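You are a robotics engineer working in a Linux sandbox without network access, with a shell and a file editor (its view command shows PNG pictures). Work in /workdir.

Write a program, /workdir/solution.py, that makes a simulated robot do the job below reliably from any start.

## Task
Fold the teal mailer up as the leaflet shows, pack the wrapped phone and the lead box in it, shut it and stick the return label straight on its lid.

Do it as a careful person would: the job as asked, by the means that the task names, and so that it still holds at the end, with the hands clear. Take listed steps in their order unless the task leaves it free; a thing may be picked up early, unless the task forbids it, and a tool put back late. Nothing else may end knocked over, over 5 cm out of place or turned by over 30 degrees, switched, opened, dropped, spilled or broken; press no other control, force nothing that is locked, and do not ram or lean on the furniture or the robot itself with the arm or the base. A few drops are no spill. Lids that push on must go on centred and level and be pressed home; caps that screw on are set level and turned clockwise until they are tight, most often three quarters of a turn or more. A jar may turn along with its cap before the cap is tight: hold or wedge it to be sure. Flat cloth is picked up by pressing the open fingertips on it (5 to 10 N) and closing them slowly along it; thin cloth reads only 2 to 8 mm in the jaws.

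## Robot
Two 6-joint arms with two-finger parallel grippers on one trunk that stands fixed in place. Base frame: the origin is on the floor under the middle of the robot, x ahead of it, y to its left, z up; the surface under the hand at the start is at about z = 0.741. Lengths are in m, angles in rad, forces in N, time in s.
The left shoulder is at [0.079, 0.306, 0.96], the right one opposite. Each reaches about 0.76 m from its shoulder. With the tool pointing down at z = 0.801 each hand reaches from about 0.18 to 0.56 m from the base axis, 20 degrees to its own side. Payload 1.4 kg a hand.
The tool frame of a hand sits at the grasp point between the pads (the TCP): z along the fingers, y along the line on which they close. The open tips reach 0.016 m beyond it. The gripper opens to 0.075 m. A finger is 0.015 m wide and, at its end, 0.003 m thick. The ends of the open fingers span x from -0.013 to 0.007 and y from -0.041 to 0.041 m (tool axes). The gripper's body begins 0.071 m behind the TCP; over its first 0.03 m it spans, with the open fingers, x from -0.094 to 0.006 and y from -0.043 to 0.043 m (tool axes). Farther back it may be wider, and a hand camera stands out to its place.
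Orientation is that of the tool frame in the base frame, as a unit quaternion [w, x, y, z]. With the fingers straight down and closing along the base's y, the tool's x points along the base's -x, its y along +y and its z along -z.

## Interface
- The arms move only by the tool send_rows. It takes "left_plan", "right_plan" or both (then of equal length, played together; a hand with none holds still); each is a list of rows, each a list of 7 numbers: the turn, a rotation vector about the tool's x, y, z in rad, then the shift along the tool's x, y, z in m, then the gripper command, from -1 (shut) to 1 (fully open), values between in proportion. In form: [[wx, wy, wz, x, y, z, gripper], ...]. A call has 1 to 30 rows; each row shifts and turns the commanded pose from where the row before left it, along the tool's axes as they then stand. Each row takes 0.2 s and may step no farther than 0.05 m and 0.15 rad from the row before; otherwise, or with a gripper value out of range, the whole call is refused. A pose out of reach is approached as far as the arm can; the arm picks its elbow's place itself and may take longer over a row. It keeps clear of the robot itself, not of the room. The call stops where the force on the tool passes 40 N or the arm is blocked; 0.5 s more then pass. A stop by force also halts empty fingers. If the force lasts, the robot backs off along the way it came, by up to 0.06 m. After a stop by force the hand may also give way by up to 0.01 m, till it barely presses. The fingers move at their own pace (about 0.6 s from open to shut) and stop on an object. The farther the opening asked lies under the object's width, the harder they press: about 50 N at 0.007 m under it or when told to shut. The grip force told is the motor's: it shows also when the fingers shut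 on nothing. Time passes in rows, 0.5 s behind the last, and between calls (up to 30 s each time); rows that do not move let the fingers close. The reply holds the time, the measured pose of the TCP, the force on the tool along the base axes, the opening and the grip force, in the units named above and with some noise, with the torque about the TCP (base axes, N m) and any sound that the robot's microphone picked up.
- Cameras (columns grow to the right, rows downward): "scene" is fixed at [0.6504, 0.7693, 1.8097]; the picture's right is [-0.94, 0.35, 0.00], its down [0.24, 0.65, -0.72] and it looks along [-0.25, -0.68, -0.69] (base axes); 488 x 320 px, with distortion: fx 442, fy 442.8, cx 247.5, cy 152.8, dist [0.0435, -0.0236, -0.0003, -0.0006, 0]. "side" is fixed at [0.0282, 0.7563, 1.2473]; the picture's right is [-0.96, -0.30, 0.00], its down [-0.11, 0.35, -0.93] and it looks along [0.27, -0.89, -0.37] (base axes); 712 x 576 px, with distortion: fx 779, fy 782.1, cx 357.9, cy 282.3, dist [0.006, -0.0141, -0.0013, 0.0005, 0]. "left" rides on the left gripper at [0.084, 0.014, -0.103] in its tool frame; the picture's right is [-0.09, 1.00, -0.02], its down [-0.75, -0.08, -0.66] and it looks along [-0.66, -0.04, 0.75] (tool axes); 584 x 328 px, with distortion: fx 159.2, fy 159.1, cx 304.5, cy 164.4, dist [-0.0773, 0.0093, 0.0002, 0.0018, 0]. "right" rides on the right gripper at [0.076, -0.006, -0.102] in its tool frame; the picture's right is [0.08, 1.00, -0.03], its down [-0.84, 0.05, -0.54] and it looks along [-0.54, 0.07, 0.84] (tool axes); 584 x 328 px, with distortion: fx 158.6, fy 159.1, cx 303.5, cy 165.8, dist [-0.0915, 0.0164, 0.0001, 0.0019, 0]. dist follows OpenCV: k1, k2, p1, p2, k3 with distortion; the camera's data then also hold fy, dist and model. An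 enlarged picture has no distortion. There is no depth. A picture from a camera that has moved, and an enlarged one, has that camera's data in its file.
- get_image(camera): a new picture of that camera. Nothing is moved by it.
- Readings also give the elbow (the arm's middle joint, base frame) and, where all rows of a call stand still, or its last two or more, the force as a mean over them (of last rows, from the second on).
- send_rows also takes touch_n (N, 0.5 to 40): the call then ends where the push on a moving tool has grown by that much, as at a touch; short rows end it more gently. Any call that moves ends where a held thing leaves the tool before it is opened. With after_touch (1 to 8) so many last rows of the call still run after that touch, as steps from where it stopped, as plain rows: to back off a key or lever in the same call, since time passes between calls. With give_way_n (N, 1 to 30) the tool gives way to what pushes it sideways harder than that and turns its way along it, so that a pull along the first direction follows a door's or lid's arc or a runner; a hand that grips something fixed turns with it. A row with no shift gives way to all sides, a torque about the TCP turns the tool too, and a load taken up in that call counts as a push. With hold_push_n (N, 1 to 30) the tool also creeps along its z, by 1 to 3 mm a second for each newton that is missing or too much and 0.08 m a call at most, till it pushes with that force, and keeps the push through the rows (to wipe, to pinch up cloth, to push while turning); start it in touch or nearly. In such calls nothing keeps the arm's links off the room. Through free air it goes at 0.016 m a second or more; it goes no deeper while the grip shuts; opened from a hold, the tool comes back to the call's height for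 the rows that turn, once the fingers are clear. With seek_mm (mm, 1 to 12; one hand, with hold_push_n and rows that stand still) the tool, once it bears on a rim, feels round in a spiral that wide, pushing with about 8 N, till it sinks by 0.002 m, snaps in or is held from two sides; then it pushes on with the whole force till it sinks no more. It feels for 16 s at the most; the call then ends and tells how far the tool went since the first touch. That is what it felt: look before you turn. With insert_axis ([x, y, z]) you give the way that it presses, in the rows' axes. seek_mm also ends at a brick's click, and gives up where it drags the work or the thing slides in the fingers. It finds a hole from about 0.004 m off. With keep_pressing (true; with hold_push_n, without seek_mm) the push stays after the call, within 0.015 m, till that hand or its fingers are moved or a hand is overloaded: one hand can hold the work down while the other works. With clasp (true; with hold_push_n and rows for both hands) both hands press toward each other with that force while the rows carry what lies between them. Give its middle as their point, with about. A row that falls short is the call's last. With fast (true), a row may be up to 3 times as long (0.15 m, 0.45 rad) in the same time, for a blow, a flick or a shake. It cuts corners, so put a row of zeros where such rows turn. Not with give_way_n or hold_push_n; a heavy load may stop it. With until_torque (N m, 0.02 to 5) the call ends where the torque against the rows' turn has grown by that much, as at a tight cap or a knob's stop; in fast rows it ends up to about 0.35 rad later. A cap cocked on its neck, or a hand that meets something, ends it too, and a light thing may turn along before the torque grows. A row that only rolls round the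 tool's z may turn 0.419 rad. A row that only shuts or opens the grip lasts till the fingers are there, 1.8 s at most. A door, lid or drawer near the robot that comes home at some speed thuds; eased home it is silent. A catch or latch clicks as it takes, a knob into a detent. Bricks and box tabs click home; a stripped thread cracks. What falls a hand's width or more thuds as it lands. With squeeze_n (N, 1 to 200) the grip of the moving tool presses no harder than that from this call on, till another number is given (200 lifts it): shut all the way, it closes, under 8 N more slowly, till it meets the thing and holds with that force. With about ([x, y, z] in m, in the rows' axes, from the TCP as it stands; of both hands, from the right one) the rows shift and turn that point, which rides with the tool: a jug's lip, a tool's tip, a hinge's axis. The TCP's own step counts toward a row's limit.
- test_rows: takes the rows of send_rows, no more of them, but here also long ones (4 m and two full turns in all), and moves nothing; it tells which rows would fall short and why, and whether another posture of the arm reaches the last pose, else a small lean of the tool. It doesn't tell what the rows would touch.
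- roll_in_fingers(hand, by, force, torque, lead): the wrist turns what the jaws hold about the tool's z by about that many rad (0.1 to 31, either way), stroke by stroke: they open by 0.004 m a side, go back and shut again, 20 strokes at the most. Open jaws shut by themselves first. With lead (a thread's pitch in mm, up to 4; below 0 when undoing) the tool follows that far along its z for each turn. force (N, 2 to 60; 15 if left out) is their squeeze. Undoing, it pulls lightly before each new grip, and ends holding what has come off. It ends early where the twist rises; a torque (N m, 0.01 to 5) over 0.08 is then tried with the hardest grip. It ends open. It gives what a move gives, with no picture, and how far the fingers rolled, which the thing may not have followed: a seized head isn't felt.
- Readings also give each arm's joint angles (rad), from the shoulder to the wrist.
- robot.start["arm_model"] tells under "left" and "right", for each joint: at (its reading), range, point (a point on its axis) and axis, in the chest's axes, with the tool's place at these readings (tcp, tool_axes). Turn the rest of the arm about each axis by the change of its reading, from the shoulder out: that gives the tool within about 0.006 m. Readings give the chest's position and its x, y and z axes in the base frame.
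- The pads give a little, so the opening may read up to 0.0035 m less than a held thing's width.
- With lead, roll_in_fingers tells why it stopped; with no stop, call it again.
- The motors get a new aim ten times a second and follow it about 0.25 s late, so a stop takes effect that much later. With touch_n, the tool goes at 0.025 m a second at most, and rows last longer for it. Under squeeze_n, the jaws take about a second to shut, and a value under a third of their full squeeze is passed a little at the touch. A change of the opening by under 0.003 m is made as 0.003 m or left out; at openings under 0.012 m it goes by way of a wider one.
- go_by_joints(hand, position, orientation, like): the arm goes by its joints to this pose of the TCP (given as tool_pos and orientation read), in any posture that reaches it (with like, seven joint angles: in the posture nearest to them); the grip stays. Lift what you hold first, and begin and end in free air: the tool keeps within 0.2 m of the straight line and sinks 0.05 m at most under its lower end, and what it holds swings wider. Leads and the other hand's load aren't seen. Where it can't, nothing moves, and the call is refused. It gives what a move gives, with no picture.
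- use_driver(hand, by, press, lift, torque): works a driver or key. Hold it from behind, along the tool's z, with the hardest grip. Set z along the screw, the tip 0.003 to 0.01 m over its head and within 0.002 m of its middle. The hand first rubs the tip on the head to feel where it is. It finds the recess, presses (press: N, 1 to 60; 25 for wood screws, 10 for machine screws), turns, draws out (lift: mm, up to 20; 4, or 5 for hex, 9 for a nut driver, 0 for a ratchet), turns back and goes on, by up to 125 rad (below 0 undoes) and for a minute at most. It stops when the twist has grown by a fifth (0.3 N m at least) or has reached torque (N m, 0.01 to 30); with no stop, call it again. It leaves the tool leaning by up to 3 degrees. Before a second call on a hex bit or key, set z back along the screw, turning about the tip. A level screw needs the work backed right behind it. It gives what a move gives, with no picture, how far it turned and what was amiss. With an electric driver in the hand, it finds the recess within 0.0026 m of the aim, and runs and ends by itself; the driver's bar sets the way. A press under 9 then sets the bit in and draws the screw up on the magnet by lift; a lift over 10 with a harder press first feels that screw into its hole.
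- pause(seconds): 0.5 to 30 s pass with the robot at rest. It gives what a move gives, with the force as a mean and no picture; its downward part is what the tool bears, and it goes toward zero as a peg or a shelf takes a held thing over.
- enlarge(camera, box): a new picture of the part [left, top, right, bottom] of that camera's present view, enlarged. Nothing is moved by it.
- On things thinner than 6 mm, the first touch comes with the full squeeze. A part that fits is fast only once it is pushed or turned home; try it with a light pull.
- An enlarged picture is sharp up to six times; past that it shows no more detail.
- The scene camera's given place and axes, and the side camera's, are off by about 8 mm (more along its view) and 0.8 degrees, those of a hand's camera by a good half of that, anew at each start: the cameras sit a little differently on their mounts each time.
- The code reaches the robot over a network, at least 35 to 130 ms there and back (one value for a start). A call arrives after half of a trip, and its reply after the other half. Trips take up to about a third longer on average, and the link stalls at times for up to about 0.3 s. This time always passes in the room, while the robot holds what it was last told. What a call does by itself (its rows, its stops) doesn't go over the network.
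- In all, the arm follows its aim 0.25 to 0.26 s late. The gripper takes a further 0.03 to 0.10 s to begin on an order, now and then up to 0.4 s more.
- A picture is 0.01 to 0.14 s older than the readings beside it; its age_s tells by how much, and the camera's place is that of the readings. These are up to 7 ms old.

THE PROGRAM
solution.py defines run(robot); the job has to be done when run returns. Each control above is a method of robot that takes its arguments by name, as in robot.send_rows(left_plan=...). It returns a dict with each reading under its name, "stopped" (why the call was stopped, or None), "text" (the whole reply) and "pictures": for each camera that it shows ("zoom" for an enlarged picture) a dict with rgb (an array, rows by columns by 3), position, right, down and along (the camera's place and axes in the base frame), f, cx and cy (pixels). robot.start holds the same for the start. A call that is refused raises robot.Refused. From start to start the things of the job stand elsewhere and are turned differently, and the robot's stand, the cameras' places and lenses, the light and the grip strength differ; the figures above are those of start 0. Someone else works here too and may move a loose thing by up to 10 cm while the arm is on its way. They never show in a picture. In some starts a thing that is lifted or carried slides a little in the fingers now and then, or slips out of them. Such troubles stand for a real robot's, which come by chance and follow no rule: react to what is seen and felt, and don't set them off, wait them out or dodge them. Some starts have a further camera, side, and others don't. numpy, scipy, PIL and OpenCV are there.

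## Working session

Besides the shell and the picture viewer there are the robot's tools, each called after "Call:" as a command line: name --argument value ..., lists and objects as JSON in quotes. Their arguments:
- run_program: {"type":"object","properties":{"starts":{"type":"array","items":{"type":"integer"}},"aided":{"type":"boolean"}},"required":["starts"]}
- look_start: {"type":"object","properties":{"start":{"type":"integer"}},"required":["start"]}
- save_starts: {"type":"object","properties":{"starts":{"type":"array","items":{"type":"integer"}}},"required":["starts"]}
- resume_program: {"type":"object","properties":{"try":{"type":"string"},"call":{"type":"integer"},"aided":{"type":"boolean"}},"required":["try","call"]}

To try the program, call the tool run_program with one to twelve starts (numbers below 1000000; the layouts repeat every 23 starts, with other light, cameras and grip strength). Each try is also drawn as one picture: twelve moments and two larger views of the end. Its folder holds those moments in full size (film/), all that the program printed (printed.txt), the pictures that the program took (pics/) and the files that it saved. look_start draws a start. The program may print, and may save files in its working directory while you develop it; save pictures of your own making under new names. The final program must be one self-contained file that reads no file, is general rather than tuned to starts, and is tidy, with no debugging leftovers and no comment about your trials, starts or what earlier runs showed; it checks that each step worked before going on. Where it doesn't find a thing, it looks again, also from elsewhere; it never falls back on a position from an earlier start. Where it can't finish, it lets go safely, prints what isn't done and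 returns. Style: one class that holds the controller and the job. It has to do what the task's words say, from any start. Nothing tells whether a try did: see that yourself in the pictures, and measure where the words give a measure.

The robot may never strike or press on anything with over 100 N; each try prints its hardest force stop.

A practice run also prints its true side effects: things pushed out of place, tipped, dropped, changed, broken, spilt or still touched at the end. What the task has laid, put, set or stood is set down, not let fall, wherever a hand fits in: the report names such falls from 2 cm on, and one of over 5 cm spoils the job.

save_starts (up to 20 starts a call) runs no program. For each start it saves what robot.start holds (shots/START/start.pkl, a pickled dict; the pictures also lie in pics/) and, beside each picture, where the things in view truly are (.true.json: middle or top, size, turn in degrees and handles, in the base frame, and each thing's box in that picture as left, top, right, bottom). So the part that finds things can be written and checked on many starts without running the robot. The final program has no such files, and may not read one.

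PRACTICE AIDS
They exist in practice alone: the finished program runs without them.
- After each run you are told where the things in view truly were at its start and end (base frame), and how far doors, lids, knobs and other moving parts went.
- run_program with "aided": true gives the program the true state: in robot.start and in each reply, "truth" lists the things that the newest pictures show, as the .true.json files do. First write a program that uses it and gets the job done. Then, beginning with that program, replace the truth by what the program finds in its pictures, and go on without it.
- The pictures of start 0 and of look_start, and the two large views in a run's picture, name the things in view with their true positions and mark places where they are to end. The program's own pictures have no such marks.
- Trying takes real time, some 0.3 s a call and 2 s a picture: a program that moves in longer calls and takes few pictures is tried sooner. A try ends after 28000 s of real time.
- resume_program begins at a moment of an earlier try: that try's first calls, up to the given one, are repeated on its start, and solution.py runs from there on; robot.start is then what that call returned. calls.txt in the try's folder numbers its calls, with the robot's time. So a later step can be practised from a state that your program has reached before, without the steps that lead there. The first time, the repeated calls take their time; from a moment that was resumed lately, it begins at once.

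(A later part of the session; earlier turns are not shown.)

Call:
run_program --starts '[230,231,233,234,235,237,239,241,242,246,247,248]'

```text
start 230: the program ran to its end; ended at 1307 s after 744 calls; force stops 0; side effects: none; picture: runs/122_start230/film.png
truly, at the start (base frame, m): teal mailer middle [0.268, -0.105, 0.742], turned -62.0 degrees; wrapped phone middle [0.499, 0.028, 0.751], turned -93.0 degrees; teal mailer inside top [0.271, -0.104, 0.743], turned -62.0 degrees; lead box middle [0.38, 0.076, 0.752], turned -162.0 degrees; return label middle [0.363, -0.404, 0.816], turned -117.0 degrees; teal mailer right front ear middle [0.246, -0.244, 0.742], turned to -0.0 degrees (shut 90.0, open 0.0); teal mailer right wall top middle [0.338, -0.239, 0.742], turned to -0.0 degrees (shut 90.0, open 0.0); teal mailer right inner wall middle [0.352, -0.267, 0.742], turned to -0.0 degrees (shut 90.0, open 0.0); teal mailer right outer wall middle [0.323, -0.212, 0.742], turned to -0.0 degrees (shut 90.0, open 0.0); teal mailer right back ear middle [0.394, -0.167, 0.742], turned to -0.0 degrees (shut 90.0, open 0.0); label feeder middle [0.396, -0.421, 0.778], turned -117.0 degrees; teal mailer left back ear middle [0.289, 0.033, 0.742], turned to 0.0 degrees (shut 90.0, open 0.0); teal mailer front wall middle [0.193, -0.145, 0.742], turned to -0.0 degrees (shut 90.0, open 0.0); teal mailer left wall top middle [0.197, 0.028, 0.742], turned to -0.0 degrees (shut 90.0, open 0.0); teal mailer left outer wall middle [0.212, 0.001, 0.742], turned to 0.0 degrees (shut 90.0, open 0.0); teal mailer left inner wall middle [0.183, 0.056, 0.742], turned to -0.0 degrees (shut 90.0, open 0.0)
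truly, at the end (base frame, m): teal mailer middle [0.432, 0.064, 0.742], turned -90.0 degrees; wrapped phone middle [0.439, 0.06, 0.751], turned -97.0 degrees; teal mailer inside top [0.436, 0.064, 0.743], turned -90.0 degrees; lead box middle [0.435, 0.066, 0.769], turned -89.0 degrees; return label middle [0.436, 0.042, 0.799], turned -91.0 degrees; teal mailer left wall top middle [0.432, 0.153, 0.8], turned to 90.3 degrees (shut 90.0, open 0.0); teal mailer right wall top middle [0.431, -0.025, 0.8], turned to 88.7 degrees (shut 90.0, open 0.0); teal mailer left front ear middle [0.4, 0.153, 0.77], turned to 89.5 degrees (shut 90.0, open 0.0); teal mailer right front ear middle [0.4, -0.024, 0.77], turned to 89.5 degrees (shut 90.0, open 0.0); teal mailer left outer wall middle [0.432, 0.155, 0.771], turned to 89.6 degrees (shut 90.0, open 0.0); teal mailer left lid wing middle [0.432, 0.147, 0.776], turned to 88.4 degrees (shut 90.0, open 0.0); teal mailer left inner wall middle [0.432, 0.15, 0.771], turned to 89.5 degrees (shut 90.0, open 0.0); teal mailer right outer wall middle [0.431, -0.027, 0.771], turned to 89.6 degrees (shut 90.0, open 0.0); teal mailer right lid wing middle [0.431, -0.018, 0.776], turned to 90.1 degrees (shut 90.0, open 0.0); teal mailer right inner wall middle [0.431, -0.022, 0.772], turned to 91.2 degrees (shut 90.0, open 0.0); teal mailer left back ear middle [0.463, 0.153, 0.769], turned to 89.5 degrees (shut 90.0, open 0.0)
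truly, parts that move: teal mailer right front ear turns from 90 (shut) to 0 (open) degrees: -0 at the start, -19.7 to 152 on the way, 89.5 at the end; teal mailer right wall top turns from 90 (shut) to 0 (open) degrees: -0 at the start, -0 to 103.1 on the way, 88.7 at the end; teal mailer right inner wall turns from 90 (shut) to 0 (open) degrees: -0 at the start, -0 to 106.2 on the way, 91.2 at the end; teal mailer right outer wall turns from 90 (shut) to 0 (open) degrees: -0 at the start, -0 to 90.4 on the way, 89.6 at the end; teal mailer right back ear turns from 90 (shut) to 0 (open) degrees: -0 at the start, -8.8 to 150.2 on the way, 89.5 at the end; teal mailer left back ear turns from 90 (shut) to 0 (open) degrees: 0 at the start, -19 to 151.1 on the way, 89.5 at the end; teal mailer front wall turns from 90 (shut) to 0 (open) degrees: -0 at the start, -0.1 to 146.3 on the way, 89.4 at the end; teal mailer left wall top turns from 90 (shut) to 0 (open) degrees: -0 at the start, -0 to 103.5 on the way, 90.3 at the end
The mailer is folded, packed, shut and labelled.

start 231: the program ran to its end; ended at 1223 s after 692 calls; force stops 0; side effects: none; picture: runs/122_start231/film.png
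truly, at the start (base frame, m): teal mailer middle [0.42, -0.058, 0.734], turned -49.0 degrees; wrapped phone middle [0.592, 0.211, 0.743], turned -107.0 degrees; teal mailer inside top [0.423, -0.055, 0.735], turned -49.0 degrees; lead box middle [0.364, 0.282, 0.744], turned 158.0 degrees; return label middle [0.577, -0.269, 0.808], turned -122.0 degrees; teal mailer front wall middle [0.356, -0.113, 0.734], turned to -0.0 degrees (shut 90.0, open 0.0); teal mailer left front ear middle [0.283, -0.027, 0.734], turned to 0.0 degrees (shut 90.0, open 0.0); teal mailer left outer wall middle [0.342, 0.033, 0.734], turned to 0.0 degrees (shut 90.0, open 0.0); teal mailer right front ear middle [0.431, -0.198, 0.734], turned to -0.0 degrees (shut 90.0, open 0.0); teal mailer left wall top middle [0.321, 0.057, 0.734], turned to -0.0 degrees (shut 90.0, open 0.0); teal mailer left inner wall middle [0.301, 0.08, 0.734], turned to -0.0 degrees (shut 90.0, open 0.0); teal mailer right outer wall middle [0.499, -0.148, 0.734], turned to -0.0 degrees (shut 90.0, open 0.0); teal mailer back wall middle [0.485, -0.002, 0.734], turned to -0.0 degrees (shut 90.0, open 0.0); teal mailer left back ear middle [0.409, 0.082, 0.734], turned to 0.0 degrees (shut 90.0, open 0.0); teal mailer right wall top middle [0.519, -0.172, 0.734], turned to -0.0 degrees (shut 90.0, open 0.0); teal mailer right inner wall middle [0.54, -0.195, 0.734], turned to -0.0 degrees (shut 90.0, open 0.0)
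truly, at the end (base frame, m): teal mailer middle [0.421, 0.106, 0.734], turned -91.0 degrees; wrapped phone middle [0.427, 0.106, 0.743], turned -91.0 degrees; teal mailer inside top [0.425, 0.106, 0.735], turned -91.0 degrees; lead box middle [0.428, 0.126, 0.763], turned 101.0 degrees; return label middle [0.423, 0.09, 0.791], turned -90.0 degrees; teal mailer left wall top middle [0.423, 0.194, 0.792], turned to 88.9 degrees (shut 90.0, open 0.0); teal mailer right wall top middle [0.418, 0.017, 0.792], turned to 89.5 degrees (shut 90.0, open 0.0); teal mailer left front ear middle [0.391, 0.195, 0.762], turned to 89.5 degrees (shut 90.0, open 0.0); teal mailer right front ear middle [0.387, 0.018, 0.762], turned to 89.5 degrees (shut 90.0, open 0.0); teal mailer left outer wall middle [0.423, 0.197, 0.763], turned to 89.6 degrees (shut 90.0, open 0.0); teal mailer right outer wall middle [0.418, 0.015, 0.763], turned to 89.6 degrees (shut 90.0, open 0.0); teal mailer left lid wing middle [0.422, 0.188, 0.768], turned to 91.1 degrees (shut 90.0, open 0.0); teal mailer right lid wing middle [0.418, 0.023, 0.768], turned to 88.6 degrees (shut 90.0, open 0.0); teal mailer left inner wall middle [0.423, 0.192, 0.764], turned to 91.0 degrees (shut 90.0, open 0.0); teal mailer right inner wall middle [0.418, 0.019, 0.764], turned to 90.4 degrees (shut 90.0, open 0.0); teal mailer left back ear middle [0.454, 0.193, 0.761], turned to 89.5 degrees (shut 90.0, open 0.0)
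truly, parts that move: teal mailer front wall turns from 90 (shut) to 0 (open) degrees: -0 at the start, -0 to 146.1 on the way, 89.4 at the end; teal mailer left front ear turns from 90 (shut) to 0 (open) degrees: 0 at the start, -18.8 to 153.3 on the way, 89.5 at the end; teal mailer left outer wall turns from 90 (shut) to 0 (open) degrees: 0 at the start, 0 to 90.5 on the way, 89.6 at the end; teal mailer right front ear turns from 90 (shut) to 0 (open) degrees: -0 at the start, -18.8 to 150.9 on the way, 89.5 at the end; teal mailer left wall top turns from 90 (shut) to 0 (open) degrees: -0 at the start, -0 to 102.7 on the way, 88.9 at the end; teal mailer left inner wall turns from 90 (shut) to 0 (open) degrees: -0 at the start, -0 to 107 on the way, 91 at the end; teal mailer right outer wall turns from 90 (shut) to 0 (open) degrees: -0 at the start, -0 to 90.4 on the way, 89.6 at the end; teal mailer back wall turns from 90 (shut) to 0 (open) degrees: -0 at the start, -0 to 150.2 on the way, 90.7 at the end
The mailer is folded, packed, shut and labelled.

start 233: the program ran to its end; ended at 1241 s after 735 calls; force stops 0; side effects: none; picture: runs/122_start233/film.png
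truly, at the start (base frame, m): teal mailer middle [0.32, -0.077, 0.74], turned -74.0 degrees; wrapped phone middle [0.576, 0.203, 0.747], turned 28.0 degrees; teal mailer inside top [0.324, -0.076, 0.741], turned -74.0 degrees; lead box middle [0.429, 0.212, 0.749], turned -87.0 degrees; return label middle [0.403, -0.345, 0.814], turned -67.0 degrees; teal mailer right outer wall middle [0.353, -0.192, 0.74], turned to -0.0 degrees (shut 90.0, open 0.0); teal mailer right wall top middle [0.362, -0.223, 0.74], turned to 0.0 degrees (shut 90.0, open 0.0); teal mailer right back ear middle [0.432, -0.163, 0.74], turned to 0.0 degrees (shut 90.0, open 0.0); teal mailer right inner wall middle [0.37, -0.252, 0.74], turned to 0.0 degrees (shut 90.0, open 0.0); teal mailer right front ear middle [0.271, -0.209, 0.74], turned to -0.0 degrees (shut 90.0, open 0.0); teal mailer back wall middle [0.402, -0.054, 0.74], turned to -0.0 degrees (shut 90.0, open 0.0); label feeder middle [0.438, -0.331, 0.776], turned -67.0 degrees; teal mailer front wall middle [0.239, -0.1, 0.74], turned to 0.0 degrees (shut 90.0, open 0.0); teal mailer right lid wing middle [0.513, -0.13, 0.74], turned to 0.0 degrees (shut 90.0, open 0.0); teal mailer lid middle [0.483, -0.031, 0.74], turned to -0.0 degrees (shut 90.0, open 0.0); teal mailer left outer wall middle [0.287, 0.038, 0.74], turned to -0.0 degrees (shut 90.0, open 0.0)
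truly, at the end (base frame, m): teal mailer middle [0.429, 0.1, 0.74], turned -90.0 degrees; wrapped phone middle [0.429, 0.098, 0.749], turned 81.0 degrees; teal mailer inside top [0.433, 0.1, 0.741], turned -90.0 degrees; lead box middle [0.429, 0.098, 0.768], turned -91.0 degrees; return label middle [0.429, 0.075, 0.797], turned -90.0 degrees; teal mailer left wall top middle [0.43, 0.188, 0.798], turned to 89.1 degrees (shut 90.0, open 0.0); teal mailer right wall top middle [0.428, 0.011, 0.798], turned to 88.1 degrees (shut 90.0, open 0.0); teal mailer left front ear middle [0.398, 0.189, 0.767], turned to 89.5 degrees (shut 90.0, open 0.0); teal mailer right front ear middle [0.396, 0.011, 0.767], turned to 89.5 degrees (shut 90.0, open 0.0); teal mailer left outer wall middle [0.43, 0.191, 0.769], turned to 89.6 degrees (shut 90.0, open 0.0); teal mailer right outer wall middle [0.428, 0.009, 0.769], turned to 89.6 degrees (shut 90.0, open 0.0); teal mailer left lid wing middle [0.429, 0.182, 0.774], turned to 90.6 degrees (shut 90.0, open 0.0); teal mailer left inner wall middle [0.43, 0.186, 0.769], turned to 90.6 degrees (shut 90.0, open 0.0); teal mailer right lid wing middle [0.428, 0.017, 0.774], turned to 88.4 degrees (shut 90.0, open 0.0); teal mailer right inner wall middle [0.428, 0.014, 0.769], turned to 91.8 degrees (shut 90.0, open 0.0); teal mailer left back ear middle [0.461, 0.188, 0.767], turned to 89.5 degrees (shut 90.0, open 0.0)
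truly, parts that move: teal mailer right outer wall turns from 90 (shut) to 0 (open) degrees: -0 at the start, -0 to 90.4 on the way, 89.6 at the end; teal mailer right wall top turns from 90 (shut) to 0 (open) degrees: 0 at the start, 0 to 103 on the way, 88.1 at the end; teal mailer right back ear turns from 90 (shut) to 0 (open) degrees: 0 at the start, -9.3 to 151.1 on the way, 89.5 at the end; teal mailer right inner wall turns from 90 (shut) to 0 (open) degrees: 0 at the start, 0 to 107.2 on the way, 91.8 at the end; teal mailer right front ear turns from 90 (shut) to 0 (open) degrees: -0 at the start, -16.7 to 148.7 on the way, 89.5 at the end; teal mailer back wall turns from 90 (shut) to 0 (open) degrees: -0 at the start, -0 to 151.1 on the way, 90.7 at the end; teal mailer front wall turns from 90 (shut) to 0 (open) degrees: 0 at the start, 0 to 145.4 on the way, 89.4 at the end; teal mailer right lid wing turns from 90 (shut) to 0 (open) degrees: 0 at the start, -2.8 to 154.3 on the way, 88.4 at the end
The mailer is folded, packed, shut and labelled.

start 234: the program ran to its end; ended at 1260 s after 752 calls; force stops 0; side effects: none; picture: runs/122_start234/film.png
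truly, at the start (base frame, m): teal mailer middle [0.435, -0.017, 0.735], turned -128.0 degrees; wrapped phone middle [0.63, 0.184, 0.742], turned 178.0 degrees; teal mailer inside top [0.438, -0.019, 0.736], turned -128.0 degrees; lead box middle [0.507, 0.25, 0.743], turned -175.0 degrees; return label middle [0.609, -0.317, 0.809], turned -79.0 degrees; teal mailer right inner wall middle [0.323, -0.16, 0.735], turned to 0.0 degrees (shut 90.0, open 0.0); teal mailer right wall top middle [0.342, -0.136, 0.735], turned to 0.0 degrees (shut 90.0, open 0.0); teal mailer right outer wall middle [0.361, -0.111, 0.735], turned to -0.0 degrees (shut 90.0, open 0.0); teal mailer right front ear middle [0.3, -0.055, 0.735], turned to -0.0 degrees (shut 90.0, open 0.0); teal mailer right back ear middle [0.431, -0.157, 0.735], turned to 0.0 degrees (shut 90.0, open 0.0); teal mailer front wall middle [0.368, 0.035, 0.735], turned to 0.0 degrees (shut 90.0, open 0.0); teal mailer back wall middle [0.502, -0.069, 0.735], turned to -0.0 degrees (shut 90.0, open 0.0); teal mailer right lid wing middle [0.505, -0.204, 0.735], turned to 0.0 degrees (shut 90.0, open 0.0); teal mailer lid middle [0.568, -0.121, 0.735], turned to -0.0 degrees (shut 90.0, open 0.0); teal mailer left front ear middle [0.439, 0.124, 0.735], turned to -0.0 degrees (shut 90.0, open 0.0); teal mailer left outer wall middle [0.509, 0.078, 0.735], turned to -0.0 degrees (shut 90.0, open 0.0)
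truly, at the end (base frame, m): teal mailer middle [0.423, 0.108, 0.735], turned -92.0 degrees; wrapped phone middle [0.428, 0.11, 0.744], turned -93.0 degrees; teal mailer inside top [0.427, 0.108, 0.736], turned -92.0 degrees; lead box middle [0.428, 0.114, 0.762], turned -92.0 degrees; return label middle [0.423, 0.09, 0.792], turned -92.0 degrees; teal mailer right wall top middle [0.419, 0.02, 0.793], turned to 88.2 degrees (shut 90.0, open 0.0); teal mailer left wall top middle [0.426, 0.197, 0.793], turned to 89.0 degrees (shut 90.0, open 0.0); teal mailer right front ear middle [0.388, 0.021, 0.762], turned to 89.5 degrees (shut 90.0, open 0.0); teal mailer left front ear middle [0.394, 0.198, 0.762], turned to 89.5 degrees (shut 90.0, open 0.0); teal mailer right outer wall middle [0.419, 0.017, 0.764], turned to 89.6 degrees (shut 90.0, open 0.0); teal mailer left outer wall middle [0.426, 0.199, 0.764], turned to 89.6 degrees (shut 90.0, open 0.0); teal mailer right lid wing middle [0.419, 0.026, 0.769], turned to 90.2 degrees (shut 90.0, open 0.0); teal mailer right inner wall middle [0.42, 0.022, 0.764], turned to 91.7 degrees (shut 90.0, open 0.0); teal mailer left inner wall middle [0.425, 0.195, 0.764], turned to 90.8 degrees (shut 90.0, open 0.0); teal mailer left lid wing middle [0.425, 0.189, 0.769], turned to 94.9 degrees (shut 90.0, open 0.0); teal mailer right back ear middle [0.45, 0.019, 0.762], turned to 89.5 degrees (shut 90.0, open 0.0)
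truly, parts that move: teal mailer right inner wall turns from 90 (shut) to 0 (open) degrees: 0 at the start, 0 to 108 on the way, 91.7 at the end; teal mailer right wall top turns from 90 (shut) to 0 (open) degrees: 0 at the start, 0 to 102.6 on the way, 88.2 at the end; teal mailer right outer wall turns from 90 (shut) to 0 (open) degrees: -0 at the start, -0 to 90.4 on the way, 89.6 at the end; teal mailer right front ear turns from 90 (shut) to 0 (open) degrees: -0 at the start, -17.9 to 151.7 on the way, 89.5 at the end; teal mailer right back ear turns from 90 (shut) to 0 (open) degrees: 0 at the start, -6.9 to 146.9 on the way, 89.5 at the end; teal mailer front wall turns from 90 (shut) to 0 (open) degrees: 0 at the start, 0 to 145.8 on the way, 89.4 at the end; teal mailer back wall turns from 90 (shut) to 0 (open) degrees: -0 at the start, -0 to 149.8 on the way, 90.7 at the end; teal mailer right lid wing turns from 90 (shut) to 0 (open) degrees: 0 at the start, -3.6 to 158.5 on the way, 90.2 at the end
The mailer is folded, packed, shut and labelled.

start 235: the program ran to its end; ended at 1311 s after 760 calls; force stops 0; side effects: none; picture: runs/122_start235/film.png
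truly, at the start (base frame, m): teal mailer middle [0.491, 0.044, 0.747], turned -100.0 degrees; wrapped phone middle [0.649, 0.201, 0.756], turned -59.0 degrees; teal mailer inside top [0.495, 0.043, 0.748], turned -100.0 degrees; lead box middle [0.503, 0.232, 0.758], turned 179.0 degrees; return label middle [0.56, -0.257, 0.821], turned -119.0 degrees; teal mailer right front ear middle [0.39, -0.053, 0.748], turned to -0.0 degrees (shut 90.0, open 0.0); teal mailer right inner wall middle [0.46, -0.136, 0.747], turned to -0.0 degrees (shut 90.0, open 0.0); teal mailer right wall top middle [0.465, -0.105, 0.747], turned to -0.0 degrees (shut 90.0, open 0.0); teal mailer right outer wall middle [0.471, -0.074, 0.747], turned to -0.0 degrees (shut 90.0, open 0.0); teal mailer front wall middle [0.408, 0.058, 0.747], turned to 0.0 degrees (shut 90.0, open 0.0); teal mailer right back ear middle [0.554, -0.082, 0.747], turned to 0.0 degrees (shut 90.0, open 0.0); label feeder middle [0.593, -0.275, 0.784], turned -119.0 degrees; teal mailer back wall middle [0.575, 0.029, 0.747], turned to -0.0 degrees (shut 90.0, open 0.0); green wide plug middle [0.3, -0.436, 0.751], turned -175.0 degrees; teal mailer left front ear middle [0.428, 0.169, 0.747], turned to -0.0 degrees (shut 90.0, open 0.0); teal mailer right lid wing middle [0.641, -0.088, 0.748], turned to 0.0 degrees (shut 90.0, open 0.0)
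truly, at the end (base frame, m): teal mailer middle [0.429, 0.101, 0.747], turned -92.0 degrees; wrapped phone middle [0.433, 0.099, 0.757], turned -93.0 degrees; teal mailer inside top [0.433, 0.101, 0.748], turned -92.0 degrees; lead box middle [0.423, 0.101, 0.775], turned -94.0 degrees; return label middle [0.429, 0.08, 0.805], turned -92.0 degrees; teal mailer right wall top middle [0.426, 0.012, 0.805], turned to 88.6 degrees (shut 90.0, open 0.0); teal mailer left wall top middle [0.432, 0.19, 0.805], turned to 89.8 degrees (shut 90.0, open 0.0); teal mailer left front ear middle [0.401, 0.19, 0.775], turned to 89.5 degrees (shut 90.0, open 0.0); teal mailer right front ear middle [0.395, 0.013, 0.775], turned to 89.5 degrees (shut 90.0, open 0.0); teal mailer right outer wall middle [0.426, 0.01, 0.777], turned to 89.6 degrees (shut 90.0, open 0.0); teal mailer left outer wall middle [0.432, 0.192, 0.777], turned to 89.6 degrees (shut 90.0, open 0.0); teal mailer right lid wing middle [0.426, 0.018, 0.782], turned to 88.3 degrees (shut 90.0, open 0.0); teal mailer left lid wing middle [0.432, 0.184, 0.782], turned to 88.4 degrees (shut 90.0, open 0.0); teal mailer right inner wall middle [0.426, 0.015, 0.777], turned to 91.4 degrees (shut 90.0, open 0.0); teal mailer left inner wall middle [0.432, 0.187, 0.777], turned to 90.1 degrees (shut 90.0, open 0.0); teal mailer right back ear middle [0.457, 0.011, 0.774], turned to 89.5 degrees (shut 90.0, open 0.0)
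truly, parts that move: teal mailer right front ear turns from 90 (shut) to 0 (open) degrees: -0 at the start, -14.3 to 151 on the way, 89.5 at the end; teal mailer right inner wall turns from 90 (shut) to 0 (open) degrees: -0 at the start, -0 to 107 on the way, 91.4 at the end; teal mailer right wall top turns from 90 (shut) to 0 (open) degrees: -0 at the start, -0 to 101.8 on the way, 88.6 at the end; teal mailer right outer wall turns from 90 (shut) to 0 (open) degrees: -0 at the start, -0.2 to 90.5 on the way, 89.6 at the end; teal mailer front wall turns from 90 (shut) to 0 (open) degrees: 0 at the start, 0 to 144.8 on the way, 89.4 at the end; teal mailer right back ear turns from 90 (shut) to 0 (open) degrees: 0 at the start, -7.7 to 155 on the way, 89.5 at the end; teal mailer back wall turns from 90 (shut) to 0 (open) degrees: -0 at the start, -0 to 147.9 on the way, 90.7 at the end; teal mailer left front ear turns from 90 (shut) to 0 (open) degrees: -0 at the start, -14.3 to 153.5 on the way, 89.5 at the end
The mailer is folded, packed, shut and labelled.

start 237: the program ran to its end; ended at 1232 s after 728 calls; force stops 0; side effects: none; picture: runs/122_start237/film.png
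truly, at the start (base frame, m): teal mailer middle [0.333, 0.009, 0.749], turned -100.0 degrees; wrapped phone middle [0.435, 0.205, 0.758], turned -160.0 degrees; teal mailer inside top [0.336, 0.008, 0.75], turned -100.0 degrees; lead box middle [0.236, 0.217, 0.757], turned -21.0 degrees; return label middle [0.515, -0.289, 0.823], turned -116.0 degrees; teal mailer right outer wall middle [0.312, -0.109, 0.749], turned to -0.0 degrees (shut 90.0, open 0.0); teal mailer right wall top middle [0.306, -0.14, 0.749], turned to -0.0 degrees (shut 90.0, open 0.0); teal mailer right inner wall middle [0.301, -0.171, 0.749], turned to -0.0 degrees (shut 90.0, open 0.0); teal mailer right front ear middle [0.231, -0.088, 0.749], turned to -0.0 degrees (shut 90.0, open 0.0); teal mailer right back ear middle [0.395, -0.117, 0.749], turned to 0.0 degrees (shut 90.0, open 0.0); teal mailer left front ear middle [0.27, 0.134, 0.749], turned to -0.0 degrees (shut 90.0, open 0.0); teal mailer left wall top middle [0.359, 0.158, 0.749], turned to -0.0 degrees (shut 90.0, open 0.0); teal mailer front wall middle [0.249, 0.023, 0.749], turned to -0.0 degrees (shut 90.0, open 0.0); teal mailer left inner wall middle [0.364, 0.188, 0.749], turned to 0.0 degrees (shut 90.0, open 0.0); teal mailer back wall middle [0.416, -0.006, 0.749], turned to 0.0 degrees (shut 90.0, open 0.0); teal mailer left outer wall middle [0.353, 0.127, 0.749], turned to -0.0 degrees (shut 90.0, open 0.0)
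truly, at the end (base frame, m): teal mailer middle [0.422, 0.104, 0.749], turned -93.0 degrees; wrapped phone middle [0.428, 0.107, 0.758], turned -93.0 degrees; teal mailer inside top [0.426, 0.103, 0.75], turned -93.0 degrees; lead box middle [0.424, 0.108, 0.776], turned -92.0 degrees; return label middle [0.421, 0.085, 0.806], turned -93.0 degrees; teal mailer right wall top middle [0.417, 0.015, 0.807], turned to 88.0 degrees (shut 90.0, open 0.0); teal mailer left wall top middle [0.427, 0.192, 0.807], turned to 88.6 degrees (shut 90.0, open 0.0); teal mailer right front ear middle [0.386, 0.017, 0.776], turned to 89.5 degrees (shut 90.0, open 0.0); teal mailer left front ear middle [0.395, 0.194, 0.776], turned to 89.5 degrees (shut 90.0, open 0.0); teal mailer right outer wall middle [0.417, 0.013, 0.778], turned to 89.6 degrees (shut 90.0, open 0.0); teal mailer right lid wing middle [0.417, 0.021, 0.783], turned to 90.9 degrees (shut 90.0, open 0.0); teal mailer right inner wall middle [0.418, 0.017, 0.778], turned to 91.9 degrees (shut 90.0, open 0.0); teal mailer left outer wall middle [0.427, 0.194, 0.778], turned to 89.6 degrees (shut 90.0, open 0.0); teal mailer left lid wing middle [0.426, 0.186, 0.783], turned to 90.3 degrees (shut 90.0, open 0.0); teal mailer left inner wall middle [0.427, 0.19, 0.778], turned to 91.3 degrees (shut 90.0, open 0.0); teal mailer right back ear middle [0.448, 0.013, 0.776], turned to 89.5 degrees (shut 90.0, open 0.0)
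truly, parts that move: teal mailer right outer wall turns from 90 (shut) to 0 (open) degrees: -0 at the start, -0 to 90.4 on the way, 89.6 at the end; teal mailer right wall top turns from 90 (shut) to 0 (open) degrees: -0 at the start, -0 to 102.9 on the way, 88 at the end; teal mailer right inner wall turns from 90 (shut) to 0 (open) degrees: -0 at the start, -0 to 105.8 on the way, 91.9 at the end; teal mailer right front ear turns from 90 (shut) to 0 (open) degrees: -0 at the start, -23.7 to 152.6 on the way, 89.5 at the end; teal mailer right back ear turns from 90 (shut) to 0 (open) degrees: 0 at the start, -6.7 to 151.8 on the way, 89.5 at the end; teal mailer left front ear turns from 90 (shut) to 0 (open) degrees: -0 at the start, -23.7 to 151.5 on the way, 89.5 at the end; teal mailer left wall top turns from 90 (shut) to 0 (open) degrees: -0 at the start, -0.1 to 102.3 on the way, 88.6 at the end; teal mailer front wall turns from 90 (shut) to 0 (open) degrees: -0 at the start, -0 to 147.8 on the way, 89.4 at the end
The mailer is folded, packed, shut and labelled.

start 239: the program ran to its end; ended at 1258 s after 743 calls; force stops 0; side effects: none; picture: runs/122_start239/film.png
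truly, at the start (base frame, m): teal mailer middle [0.28, -0.035, 0.745], turned -114.0 degrees; wrapped phone middle [0.454, 0.212, 0.752], turned -122.0 degrees; teal mailer inside top [0.284, -0.037, 0.746], turned -114.0 degrees; lead box middle [0.306, 0.288, 0.754], turned -31.0 degrees; return label middle [0.339, -0.304, 0.819], turned -105.0 degrees; teal mailer left wall top middle [0.342, 0.103, 0.745], turned to 0.0 degrees (shut 90.0, open 0.0); teal mailer left inner wall middle [0.354, 0.131, 0.745], turned to 0.0 degrees (shut 90.0, open 0.0); teal mailer left outer wall middle [0.329, 0.074, 0.745], turned to -0.0 degrees (shut 90.0, open 0.0); teal mailer left front ear middle [0.25, 0.102, 0.745], turned to -0.0 degrees (shut 90.0, open 0.0); teal mailer left back ear middle [0.402, 0.034, 0.745], turned to 0.0 degrees (shut 90.0, open 0.0); teal mailer front wall middle [0.203, -0.001, 0.745], turned to 0.0 degrees (shut 90.0, open 0.0); teal mailer right outer wall middle [0.231, -0.145, 0.745], turned to -0.0 degrees (shut 90.0, open 0.0); teal mailer back wall middle [0.358, -0.07, 0.745], turned to -0.0 degrees (shut 90.0, open 0.0); teal mailer right front ear middle [0.158, -0.105, 0.745], turned to -0.0 degrees (shut 90.0, open 0.0); teal mailer right wall top middle [0.218, -0.174, 0.745], turned to 0.0 degrees (shut 90.0, open 0.0); teal mailer right back ear middle [0.31, -0.173, 0.745], turned to 0.0 degrees (shut 90.0, open 0.0)
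truly, at the end (base frame, m): teal mailer middle [0.425, 0.106, 0.745], turned -89.0 degrees; wrapped phone middle [0.433, 0.107, 0.754], turned -91.0 degrees; teal mailer inside top [0.429, 0.106, 0.746], turned -89.0 degrees; lead box middle [0.422, 0.104, 0.772], turned -96.0 degrees; return label middle [0.426, 0.091, 0.802], turned -89.0 degrees; teal mailer left wall top middle [0.423, 0.194, 0.803], turned to 88.4 degrees (shut 90.0, open 0.0); teal mailer right wall top middle [0.427, 0.017, 0.803], turned to 89.9 degrees (shut 90.0, open 0.0); teal mailer left front ear middle [0.391, 0.193, 0.772], turned to 89.5 degrees (shut 90.0, open 0.0); teal mailer right front ear middle [0.396, 0.016, 0.772], turned to 89.5 degrees (shut 90.0, open 0.0); teal mailer left outer wall middle [0.423, 0.197, 0.774], turned to 89.6 degrees (shut 90.0, open 0.0); teal mailer left lid wing middle [0.423, 0.189, 0.779], turned to 88.4 degrees (shut 90.0, open 0.0); teal mailer left inner wall middle [0.423, 0.192, 0.774], turned to 91.4 degrees (shut 90.0, open 0.0); teal mailer right outer wall middle [0.427, 0.015, 0.774], turned to 89.6 degrees (shut 90.0, open 0.0); teal mailer right inner wall middle [0.427, 0.019, 0.774], turned to 89.9 degrees (shut 90.0, open 0.0); teal mailer right lid wing middle [0.427, 0.025, 0.779], turned to 95.3 degrees (shut 90.0, open 0.0); teal mailer left back ear middle [0.454, 0.195, 0.772], turned to 89.5 degrees (shut 90.0, open 0.0)
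truly, parts that move: teal mailer left wall top turns from 90 (shut) to 0 (open) degrees: 0 at the start, 0 to 101.9 on the way, 88.4 at the end; teal mailer left inner wall turns from 90 (shut) to 0 (open) degrees: 0 at the start, 0 to 105.7 on the way, 91.4 at the end; teal mailer left outer wall turns from 90 (shut) to 0 (open) degrees: -0 at the start, -0 to 90.4 on the way, 89.6 at the end; teal mailer left front ear turns from 90 (shut) to 0 (open) degrees: -0 at the start, -22.7 to 155.5 on the way, 89.5 at the end; teal mailer left back ear turns from 90 (shut) to 0 (open) degrees: 0 at the start, -17.2 to 147.8 on the way, 89.5 at the end; teal mailer front wall turns from 90 (shut) to 0 (open) degrees: 0 at the start, 0 to 147.4 on the way, 89.4 at the end; teal mailer right outer wall turns from 90 (shut) to 0 (open) degrees: -0 at the start, -0 to 90.4 on the way, 89.6 at the end; teal mailer back wall turns from 90 (shut) to 0 (open) degrees: -0 at the start, -0 to 150.4 on the way, 90.7 at the end
The mailer is folded, packed, shut and labelled.

start 241: the program ran to its end; ended at 1275 s after 731 calls; force stops 0; side effects: none; picture: runs/122_start241/film.png
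truly, at the start (base frame, m): teal mailer middle [0.351, 0.054, 0.739], turned -125.0 degrees; wrapped phone middle [0.531, 0.224, 0.747], turned -98.0 degrees; teal mailer inside top [0.354, 0.052, 0.74], turned -125.0 degrees; lead box middle [0.294, 0.258, 0.748], turned -169.0 degrees; return label middle [0.525, -0.25, 0.812], turned -115.0 degrees; teal mailer left front ear middle [0.347, 0.195, 0.739], turned to -0.0 degrees (shut 90.0, open 0.0); teal mailer left outer wall middle [0.42, 0.153, 0.739], turned to -0.0 degrees (shut 90.0, open 0.0); teal mailer left wall top middle [0.438, 0.178, 0.739], turned to -0.0 degrees (shut 90.0, open 0.0); teal mailer right wall top middle [0.264, -0.069, 0.739], turned to -0.0 degrees (shut 90.0, open 0.0); teal mailer front wall middle [0.281, 0.103, 0.739], turned to -0.0 degrees (shut 90.0, open 0.0); teal mailer right inner wall middle [0.246, -0.095, 0.739], turned to -0.0 degrees (shut 90.0, open 0.0); teal mailer right outer wall middle [0.282, -0.044, 0.739], turned to -0.0 degrees (shut 90.0, open 0.0); teal mailer left inner wall middle [0.455, 0.204, 0.739], turned to -0.0 degrees (shut 90.0, open 0.0); teal mailer right back ear middle [0.354, -0.086, 0.738], turned to 0.0 degrees (shut 90.0, open 0.0); teal mailer right front ear middle [0.218, 0.01, 0.739], turned to -0.0 degrees (shut 90.0, open 0.0); teal mailer left back ear middle [0.484, 0.099, 0.738], turned to 0.0 degrees (shut 90.0, open 0.0)
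truly, at the end (base frame, m): teal mailer middle [0.424, 0.106, 0.738], turned -91.0 degrees; wrapped phone middle [0.424, 0.105, 0.748], turned -93.0 degrees; teal mailer inside top [0.428, 0.106, 0.739], turned -91.0 degrees; lead box middle [0.422, 0.11, 0.767], turned -91.0 degrees; return label middle [0.427, 0.087, 0.796], turned -91.0 degrees; teal mailer left wall top middle [0.425, 0.195, 0.796], turned to 90.2 degrees (shut 90.0, open 0.0); teal mailer right wall top middle [0.422, 0.017, 0.796], turned to 88.4 degrees (shut 90.0, open 0.0); teal mailer left front ear middle [0.394, 0.195, 0.766], turned to 89.5 degrees (shut 90.0, open 0.0); teal mailer right front ear middle [0.39, 0.018, 0.766], turned to 89.5 degrees (shut 90.0, open 0.0); teal mailer left outer wall middle [0.425, 0.197, 0.768], turned to 89.6 degrees (shut 90.0, open 0.0); teal mailer left lid wing middle [0.425, 0.188, 0.773], turned to 91.0 degrees (shut 90.0, open 0.0); teal mailer left inner wall middle [0.425, 0.192, 0.768], turned to 89.7 degrees (shut 90.0, open 0.0); teal mailer right outer wall middle [0.422, 0.015, 0.768], turned to 89.6 degrees (shut 90.0, open 0.0); teal mailer right lid wing middle [0.422, 0.024, 0.773], turned to 90.8 degrees (shut 90.0, open 0.0); teal mailer right inner wall middle [0.422, 0.02, 0.768], turned to 91.6 degrees (shut 90.0, open 0.0); teal mailer left back ear middle [0.456, 0.194, 0.765], turned to 89.5 degrees (shut 90.0, open 0.0)
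truly, parts that move: teal mailer left front ear turns from 90 (shut) to 0 (open) degrees: -0 at the start, -15 to 155 on the way, 89.5 at the end; teal mailer left outer wall turns from 90 (shut) to 0 (open) degrees: -0 at the start, -0 to 90.4 on the way, 89.6 at the end; teal mailer left wall top turns from 90 (shut) to 0 (open) degrees: -0 at the start, -0 to 102.7 on the way, 90.2 at the end; teal mailer right wall top turns from 90 (shut) to 0 (open) degrees: -0 at the start, -0 to 103.1 on the way, 88.4 at the end; teal mailer front wall turns from 90 (shut) to 0 (open) degrees: -0 at the start, -0 to 145.1 on the way, 89.4 at the end; teal mailer right inner wall turns from 90 (shut) to 0 (open) degrees: -0 at the start, -0 to 107.3 on the way, 91.6 at the end; teal mailer right outer wall turns from 90 (shut) to 0 (open) degrees: -0 at the start, -0 to 90.4 on the way, 89.6 at the end; teal mailer left inner wall turns from 90 (shut) to 0 (open) degrees: -0 at the start, -0 to 108.5 on the way, 89.7 at the end
The mailer is folded, packed, shut and labelled.

start 242: the program ran to its end; ended at 1341 s after 811 calls; force stops 0; side effects: none; picture: runs/122_start242/film.png
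truly, at the start (base frame, m): teal mailer middle [0.407, -0.17, 0.747], turned -101.0 degrees; wrapped phone middle [0.289, 0.092, 0.755], turned 88.0 degrees; teal mailer inside top [0.411, -0.171, 0.748], turned -101.0 degrees; lead box middle [0.562, 0.126, 0.756], turned -24.0 degrees; return label middle [0.534, -0.435, 0.821], turned -103.0 degrees; teal mailer right front ear middle [0.304, -0.265, 0.747], turned to -0.0 degrees (shut 90.0, open 0.0); teal mailer front wall middle [0.324, -0.154, 0.747], turned to 0.0 degrees (shut 90.0, open 0.0); teal mailer right outer wall middle [0.385, -0.288, 0.747], turned to -0.0 degrees (shut 90.0, open 0.0); teal mailer right wall top middle [0.379, -0.319, 0.747], turned to 0.0 degrees (shut 90.0, open 0.0); teal mailer right inner wall middle [0.373, -0.349, 0.747], turned to 0.0 degrees (shut 90.0, open 0.0); teal mailer right back ear middle [0.468, -0.297, 0.747], turned to 0.0 degrees (shut 90.0, open 0.0); teal mailer back wall middle [0.491, -0.186, 0.747], turned to -0.0 degrees (shut 90.0, open 0.0); teal mailer left front ear middle [0.347, -0.043, 0.747], turned to -0.0 degrees (shut 90.0, open 0.0); teal mailer left outer wall middle [0.43, -0.052, 0.747], turned to -0.0 degrees (shut 90.0, open 0.0); teal mailer left wall top middle [0.436, -0.022, 0.747], turned to 0.0 degrees (shut 90.0, open 0.0); teal mailer left back ear middle [0.511, -0.075, 0.747], turned to 0.0 degrees (shut 90.0, open 0.0)
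truly, at the end (base frame, m): teal mailer middle [0.428, 0.074, 0.747], turned -92.0 degrees; wrapped phone middle [0.427, 0.073, 0.757], turned 87.0 degrees; teal mailer inside top [0.432, 0.073, 0.748], turned -92.0 degrees; lead box middle [0.426, 0.072, 0.775], turned -90.0 degrees; return label middle [0.435, 0.058, 0.805], turned -89.0 degrees; teal mailer left wall top middle [0.431, 0.162, 0.805], turned to 89.1 degrees (shut 90.0, open 0.0); teal mailer right wall top middle [0.426, -0.015, 0.805], turned to 88.0 degrees (shut 90.0, open 0.0); teal mailer left front ear middle [0.399, 0.163, 0.775], turned to 89.5 degrees (shut 90.0, open 0.0); teal mailer right front ear middle [0.394, -0.014, 0.775], turned to 89.5 degrees (shut 90.0, open 0.0); teal mailer left outer wall middle [0.431, 0.165, 0.776], turned to 89.6 degrees (shut 90.0, open 0.0); teal mailer left lid wing middle [0.43, 0.157, 0.781], turned to 88.3 degrees (shut 90.0, open 0.0); teal mailer left inner wall middle [0.431, 0.16, 0.777], turned to 90.9 degrees (shut 90.0, open 0.0); teal mailer right outer wall middle [0.426, -0.017, 0.776], turned to 89.6 degrees (shut 90.0, open 0.0); teal mailer right lid wing middle [0.425, -0.009, 0.781], turned to 90.5 degrees (shut 90.0, open 0.0); teal mailer right inner wall middle [0.426, -0.013, 0.777], turned to 92.0 degrees (shut 90.0, open 0.0); teal mailer left back ear middle [0.462, 0.161, 0.774], turned to 89.5 degrees (shut 90.0, open 0.0)
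truly, parts that move: teal mailer right front ear turns from 90 (shut) to 0 (open) degrees: -0 at the start, -19 to 155.5 on the way, 89.5 at the end; teal mailer front wall turns from 90 (shut) to 0 (open) degrees: 0 at the start, 0 to 146.2 on the way, 89.4 at the end; teal mailer right outer wall turns from 90 (shut) to 0 (open) degrees: -0 at the start, -0 to 90.4 on the way, 89.6 at the end; teal mailer right wall top turns from 90 (shut) to 0 (open) degrees: 0 at the start, 0 to 102.1 on the way, 88 at the end; teal mailer right inner wall turns from 90 (shut) to 0 (open) degrees: 0 at the start, 0 to 106.9 on the way, 92 at the end; teal mailer right back ear turns from 90 (shut) to 0 (open) degrees: 0 at the start, -9.6 to 151.1 on the way, 89.5 at the end; teal mailer back wall turns from 90 (shut) to 0 (open) degrees: -0 at the start, -0 to 150.9 on the way, 90.7 at the end; teal mailer left front ear turns from 90 (shut) to 0 (open) degrees: -0 at the start, -19 to 149 on the way, 89.5 at the end
The mailer is folded, packed, shut and labelled.

start 246: the program ran to its end; ended at 1204 s after 722 calls; force stops 0; side effects: none; picture: runs/122_start246/film.png
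truly, at the start (base frame, m): teal mailer middle [0.328, -0.124, 0.746], turned -95.0 degrees; wrapped phone middle [0.524, 0.088, 0.753], turned 173.0 degrees; teal mailer inside top [0.332, -0.124, 0.747], turned -95.0 degrees; lead box middle [0.403, 0.163, 0.755], turned -1.0 degrees; return label middle [0.457, -0.393, 0.82], turned -75.0 degrees; teal mailer right outer wall middle [0.317, -0.243, 0.746], turned to -0.0 degrees (shut 90.0, open 0.0); teal mailer right wall top middle [0.314, -0.275, 0.746], turned to 0.0 degrees (shut 90.0, open 0.0); teal mailer right back ear middle [0.401, -0.244, 0.746], turned to 0.0 degrees (shut 90.0, open 0.0); teal mailer right inner wall middle [0.312, -0.305, 0.746], turned to 0.0 degrees (shut 90.0, open 0.0); teal mailer right front ear middle [0.235, -0.229, 0.746], turned to -0.0 degrees (shut 90.0, open 0.0); teal mailer back wall middle [0.413, -0.132, 0.746], turned to -0.0 degrees (shut 90.0, open 0.0); teal mailer left front ear middle [0.256, -0.004, 0.746], turned to -0.0 degrees (shut 90.0, open 0.0); teal mailer front wall middle [0.244, -0.116, 0.746], turned to 0.0 degrees (shut 90.0, open 0.0); teal mailer left wall top middle [0.342, 0.027, 0.746], turned to 0.0 degrees (shut 90.0, open 0.0); teal mailer left inner wall middle [0.345, 0.057, 0.746], turned to 0.0 degrees (shut 90.0, open 0.0); teal mailer left outer wall middle [0.339, -0.005, 0.746], turned to -0.0 degrees (shut 90.0, open 0.0)
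truly, at the end (base frame, m): teal mailer middle [0.427, 0.077, 0.745], turned -88.0 degrees; wrapped phone middle [0.43, 0.07, 0.755], turned 88.0 degrees; teal mailer inside top [0.431, 0.077, 0.746], turned -88.0 degrees; lead box middle [0.423, 0.081, 0.774], turned -88.0 degrees; return label middle [0.431, 0.054, 0.803], turned -87.0 degrees; teal mailer left wall top middle [0.424, 0.165, 0.804], turned to 90.0 degrees (shut 90.0, open 0.0); teal mailer right wall top middle [0.43, -0.012, 0.804], turned to 88.0 degrees (shut 90.0, open 0.0); teal mailer left front ear middle [0.392, 0.164, 0.773], turned to 89.5 degrees (shut 90.0, open 0.0); teal mailer right front ear middle [0.398, -0.013, 0.773], turned to 89.5 degrees (shut 90.0, open 0.0); teal mailer left outer wall middle [0.424, 0.168, 0.775], turned to 89.6 degrees (shut 90.0, open 0.0); teal mailer left lid wing middle [0.424, 0.159, 0.78], turned to 89.6 degrees (shut 90.0, open 0.0); teal mailer left inner wall middle [0.424, 0.163, 0.775], turned to 90.0 degrees (shut 90.0, open 0.0); teal mailer right outer wall middle [0.43, -0.014, 0.775], turned to 89.6 degrees (shut 90.0, open 0.0); teal mailer right lid wing middle [0.429, -0.007, 0.78], turned to 88.2 degrees (shut 90.0, open 0.0); teal mailer right inner wall middle [0.43, -0.01, 0.775], turned to 92.0 degrees (shut 90.0, open 0.0); teal mailer left back ear middle [0.455, 0.166, 0.773], turned to 89.5 degrees (shut 90.0, open 0.0)
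truly, parts that move: teal mailer right outer wall turns from 90 (shut) to 0 (open) degrees: -0 at the start, -0 to 90.4 on the way, 89.6 at the end; teal mailer right wall top turns from 90 (shut) to 0 (open) degrees: 0 at the start, 0 to 103.5 on the way, 88 at the end; teal mailer right back ear turns from 90 (shut) to 0 (open) degrees: 0 at the start, -8.2 to 151.4 on the way, 89.5 at the end; teal mailer right inner wall turns from 90 (shut) to 0 (open) degrees: 0 at the start, 0 to 106.9 on the way, 92 at the end; teal mailer right front ear turns from 90 (shut) to 0 (open) degrees: -0 at the start, -17.4 to 154.5 on the way, 89.5 at the end; teal mailer back wall turns from 90 (shut) to 0 (open) degrees: -0 at the start, -0 to 150.7 on the way, 90.7 at the end; teal mailer left front ear turns from 90 (shut) to 0 (open) degrees: -0 at the start, -17.4 to 156.3 on the way, 89.5 at the end; teal mailer front wall turns from 90 (shut) to 0 (open) degrees: 0 at the start, 0 to 145.6 on the way, 89.4 at the end
The mailer is folded, packed, shut and labelled.

start 247: the program ran to its end; ended at 1292 s after 742 calls; force stops 0; side effects: none; picture: runs/122_start247/film.png
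truly, at the start (base frame, m): teal mailer middle [0.326, -0.106, 0.735], turned -107.0 degrees; wrapped phone middle [0.552, 0.179, 0.743], turned -81.0 degrees; teal mailer inside top [0.33, -0.107, 0.736], turned -107.0 degrees; lead box middle [0.452, 0.144, 0.744], turned -60.0 degrees; return label middle [0.547, -0.322, 0.809], turned -118.0 degrees; teal mailer right back ear middle [0.373, -0.239, 0.735], turned to 0.0 degrees (shut 90.0, open 0.0); teal mailer back wall middle [0.408, -0.131, 0.735], turned to -0.0 degrees (shut 90.0, open 0.0); teal mailer right lid wing middle [0.459, -0.256, 0.735], turned to 0.0 degrees (shut 90.0, open 0.0); teal mailer right outer wall middle [0.291, -0.221, 0.735], turned to -0.0 degrees (shut 90.0, open 0.0); teal mailer right wall top middle [0.282, -0.251, 0.735], turned to 0.0 degrees (shut 90.0, open 0.0); teal mailer lid middle [0.488, -0.156, 0.735], turned to -0.0 degrees (shut 90.0, open 0.0); teal mailer right inner wall middle [0.273, -0.28, 0.735], turned to 0.0 degrees (shut 90.0, open 0.0); teal mailer right front ear middle [0.213, -0.19, 0.735], turned to -0.0 degrees (shut 90.0, open 0.0); teal mailer tuck flap middle [0.565, -0.18, 0.735], turned to -0.0 degrees (shut 90.0, open 0.0); teal mailer front wall middle [0.245, -0.081, 0.735], turned to 0.0 degrees (shut 90.0, open 0.0); teal mailer left back ear middle [0.439, -0.023, 0.735], turned to 0.0 degrees (shut 90.0, open 0.0)
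truly, at the end (base frame, m): teal mailer middle [0.438, 0.087, 0.735], turned -90.0 degrees; wrapped phone middle [0.439, 0.09, 0.745], turned -91.0 degrees; teal mailer inside top [0.442, 0.087, 0.736], turned -90.0 degrees; lead box middle [0.431, 0.094, 0.763], turned -90.0 degrees; return label middle [0.442, 0.068, 0.793], turned -89.0 degrees; teal mailer left wall top middle [0.439, 0.176, 0.793], turned to 88.5 degrees (shut 90.0, open 0.0); teal mailer right wall top middle [0.438, -0.002, 0.794], turned to 87.9 degrees (shut 90.0, open 0.0); teal mailer left front ear middle [0.407, 0.176, 0.763], turned to 89.5 degrees (shut 90.0, open 0.0); teal mailer right front ear middle [0.406, -0.001, 0.763], turned to 89.5 degrees (shut 90.0, open 0.0); teal mailer left outer wall middle [0.439, 0.178, 0.765], turned to 89.6 degrees (shut 90.0, open 0.0); teal mailer right outer wall middle [0.438, -0.004, 0.765], turned to 89.6 degrees (shut 90.0, open 0.0); teal mailer left lid wing middle [0.438, 0.17, 0.77], turned to 89.9 degrees (shut 90.0, open 0.0); teal mailer left inner wall middle [0.439, 0.173, 0.765], turned to 91.5 degrees (shut 90.0, open 0.0); teal mailer right lid wing middle [0.438, 0.005, 0.77], turned to 91.1 degrees (shut 90.0, open 0.0); teal mailer right inner wall middle [0.438, 0.001, 0.765], turned to 92.0 degrees (shut 90.0, open 0.0); teal mailer left back ear middle [0.47, 0.176, 0.762], turned to 89.5 degrees (shut 90.0, open 0.0)
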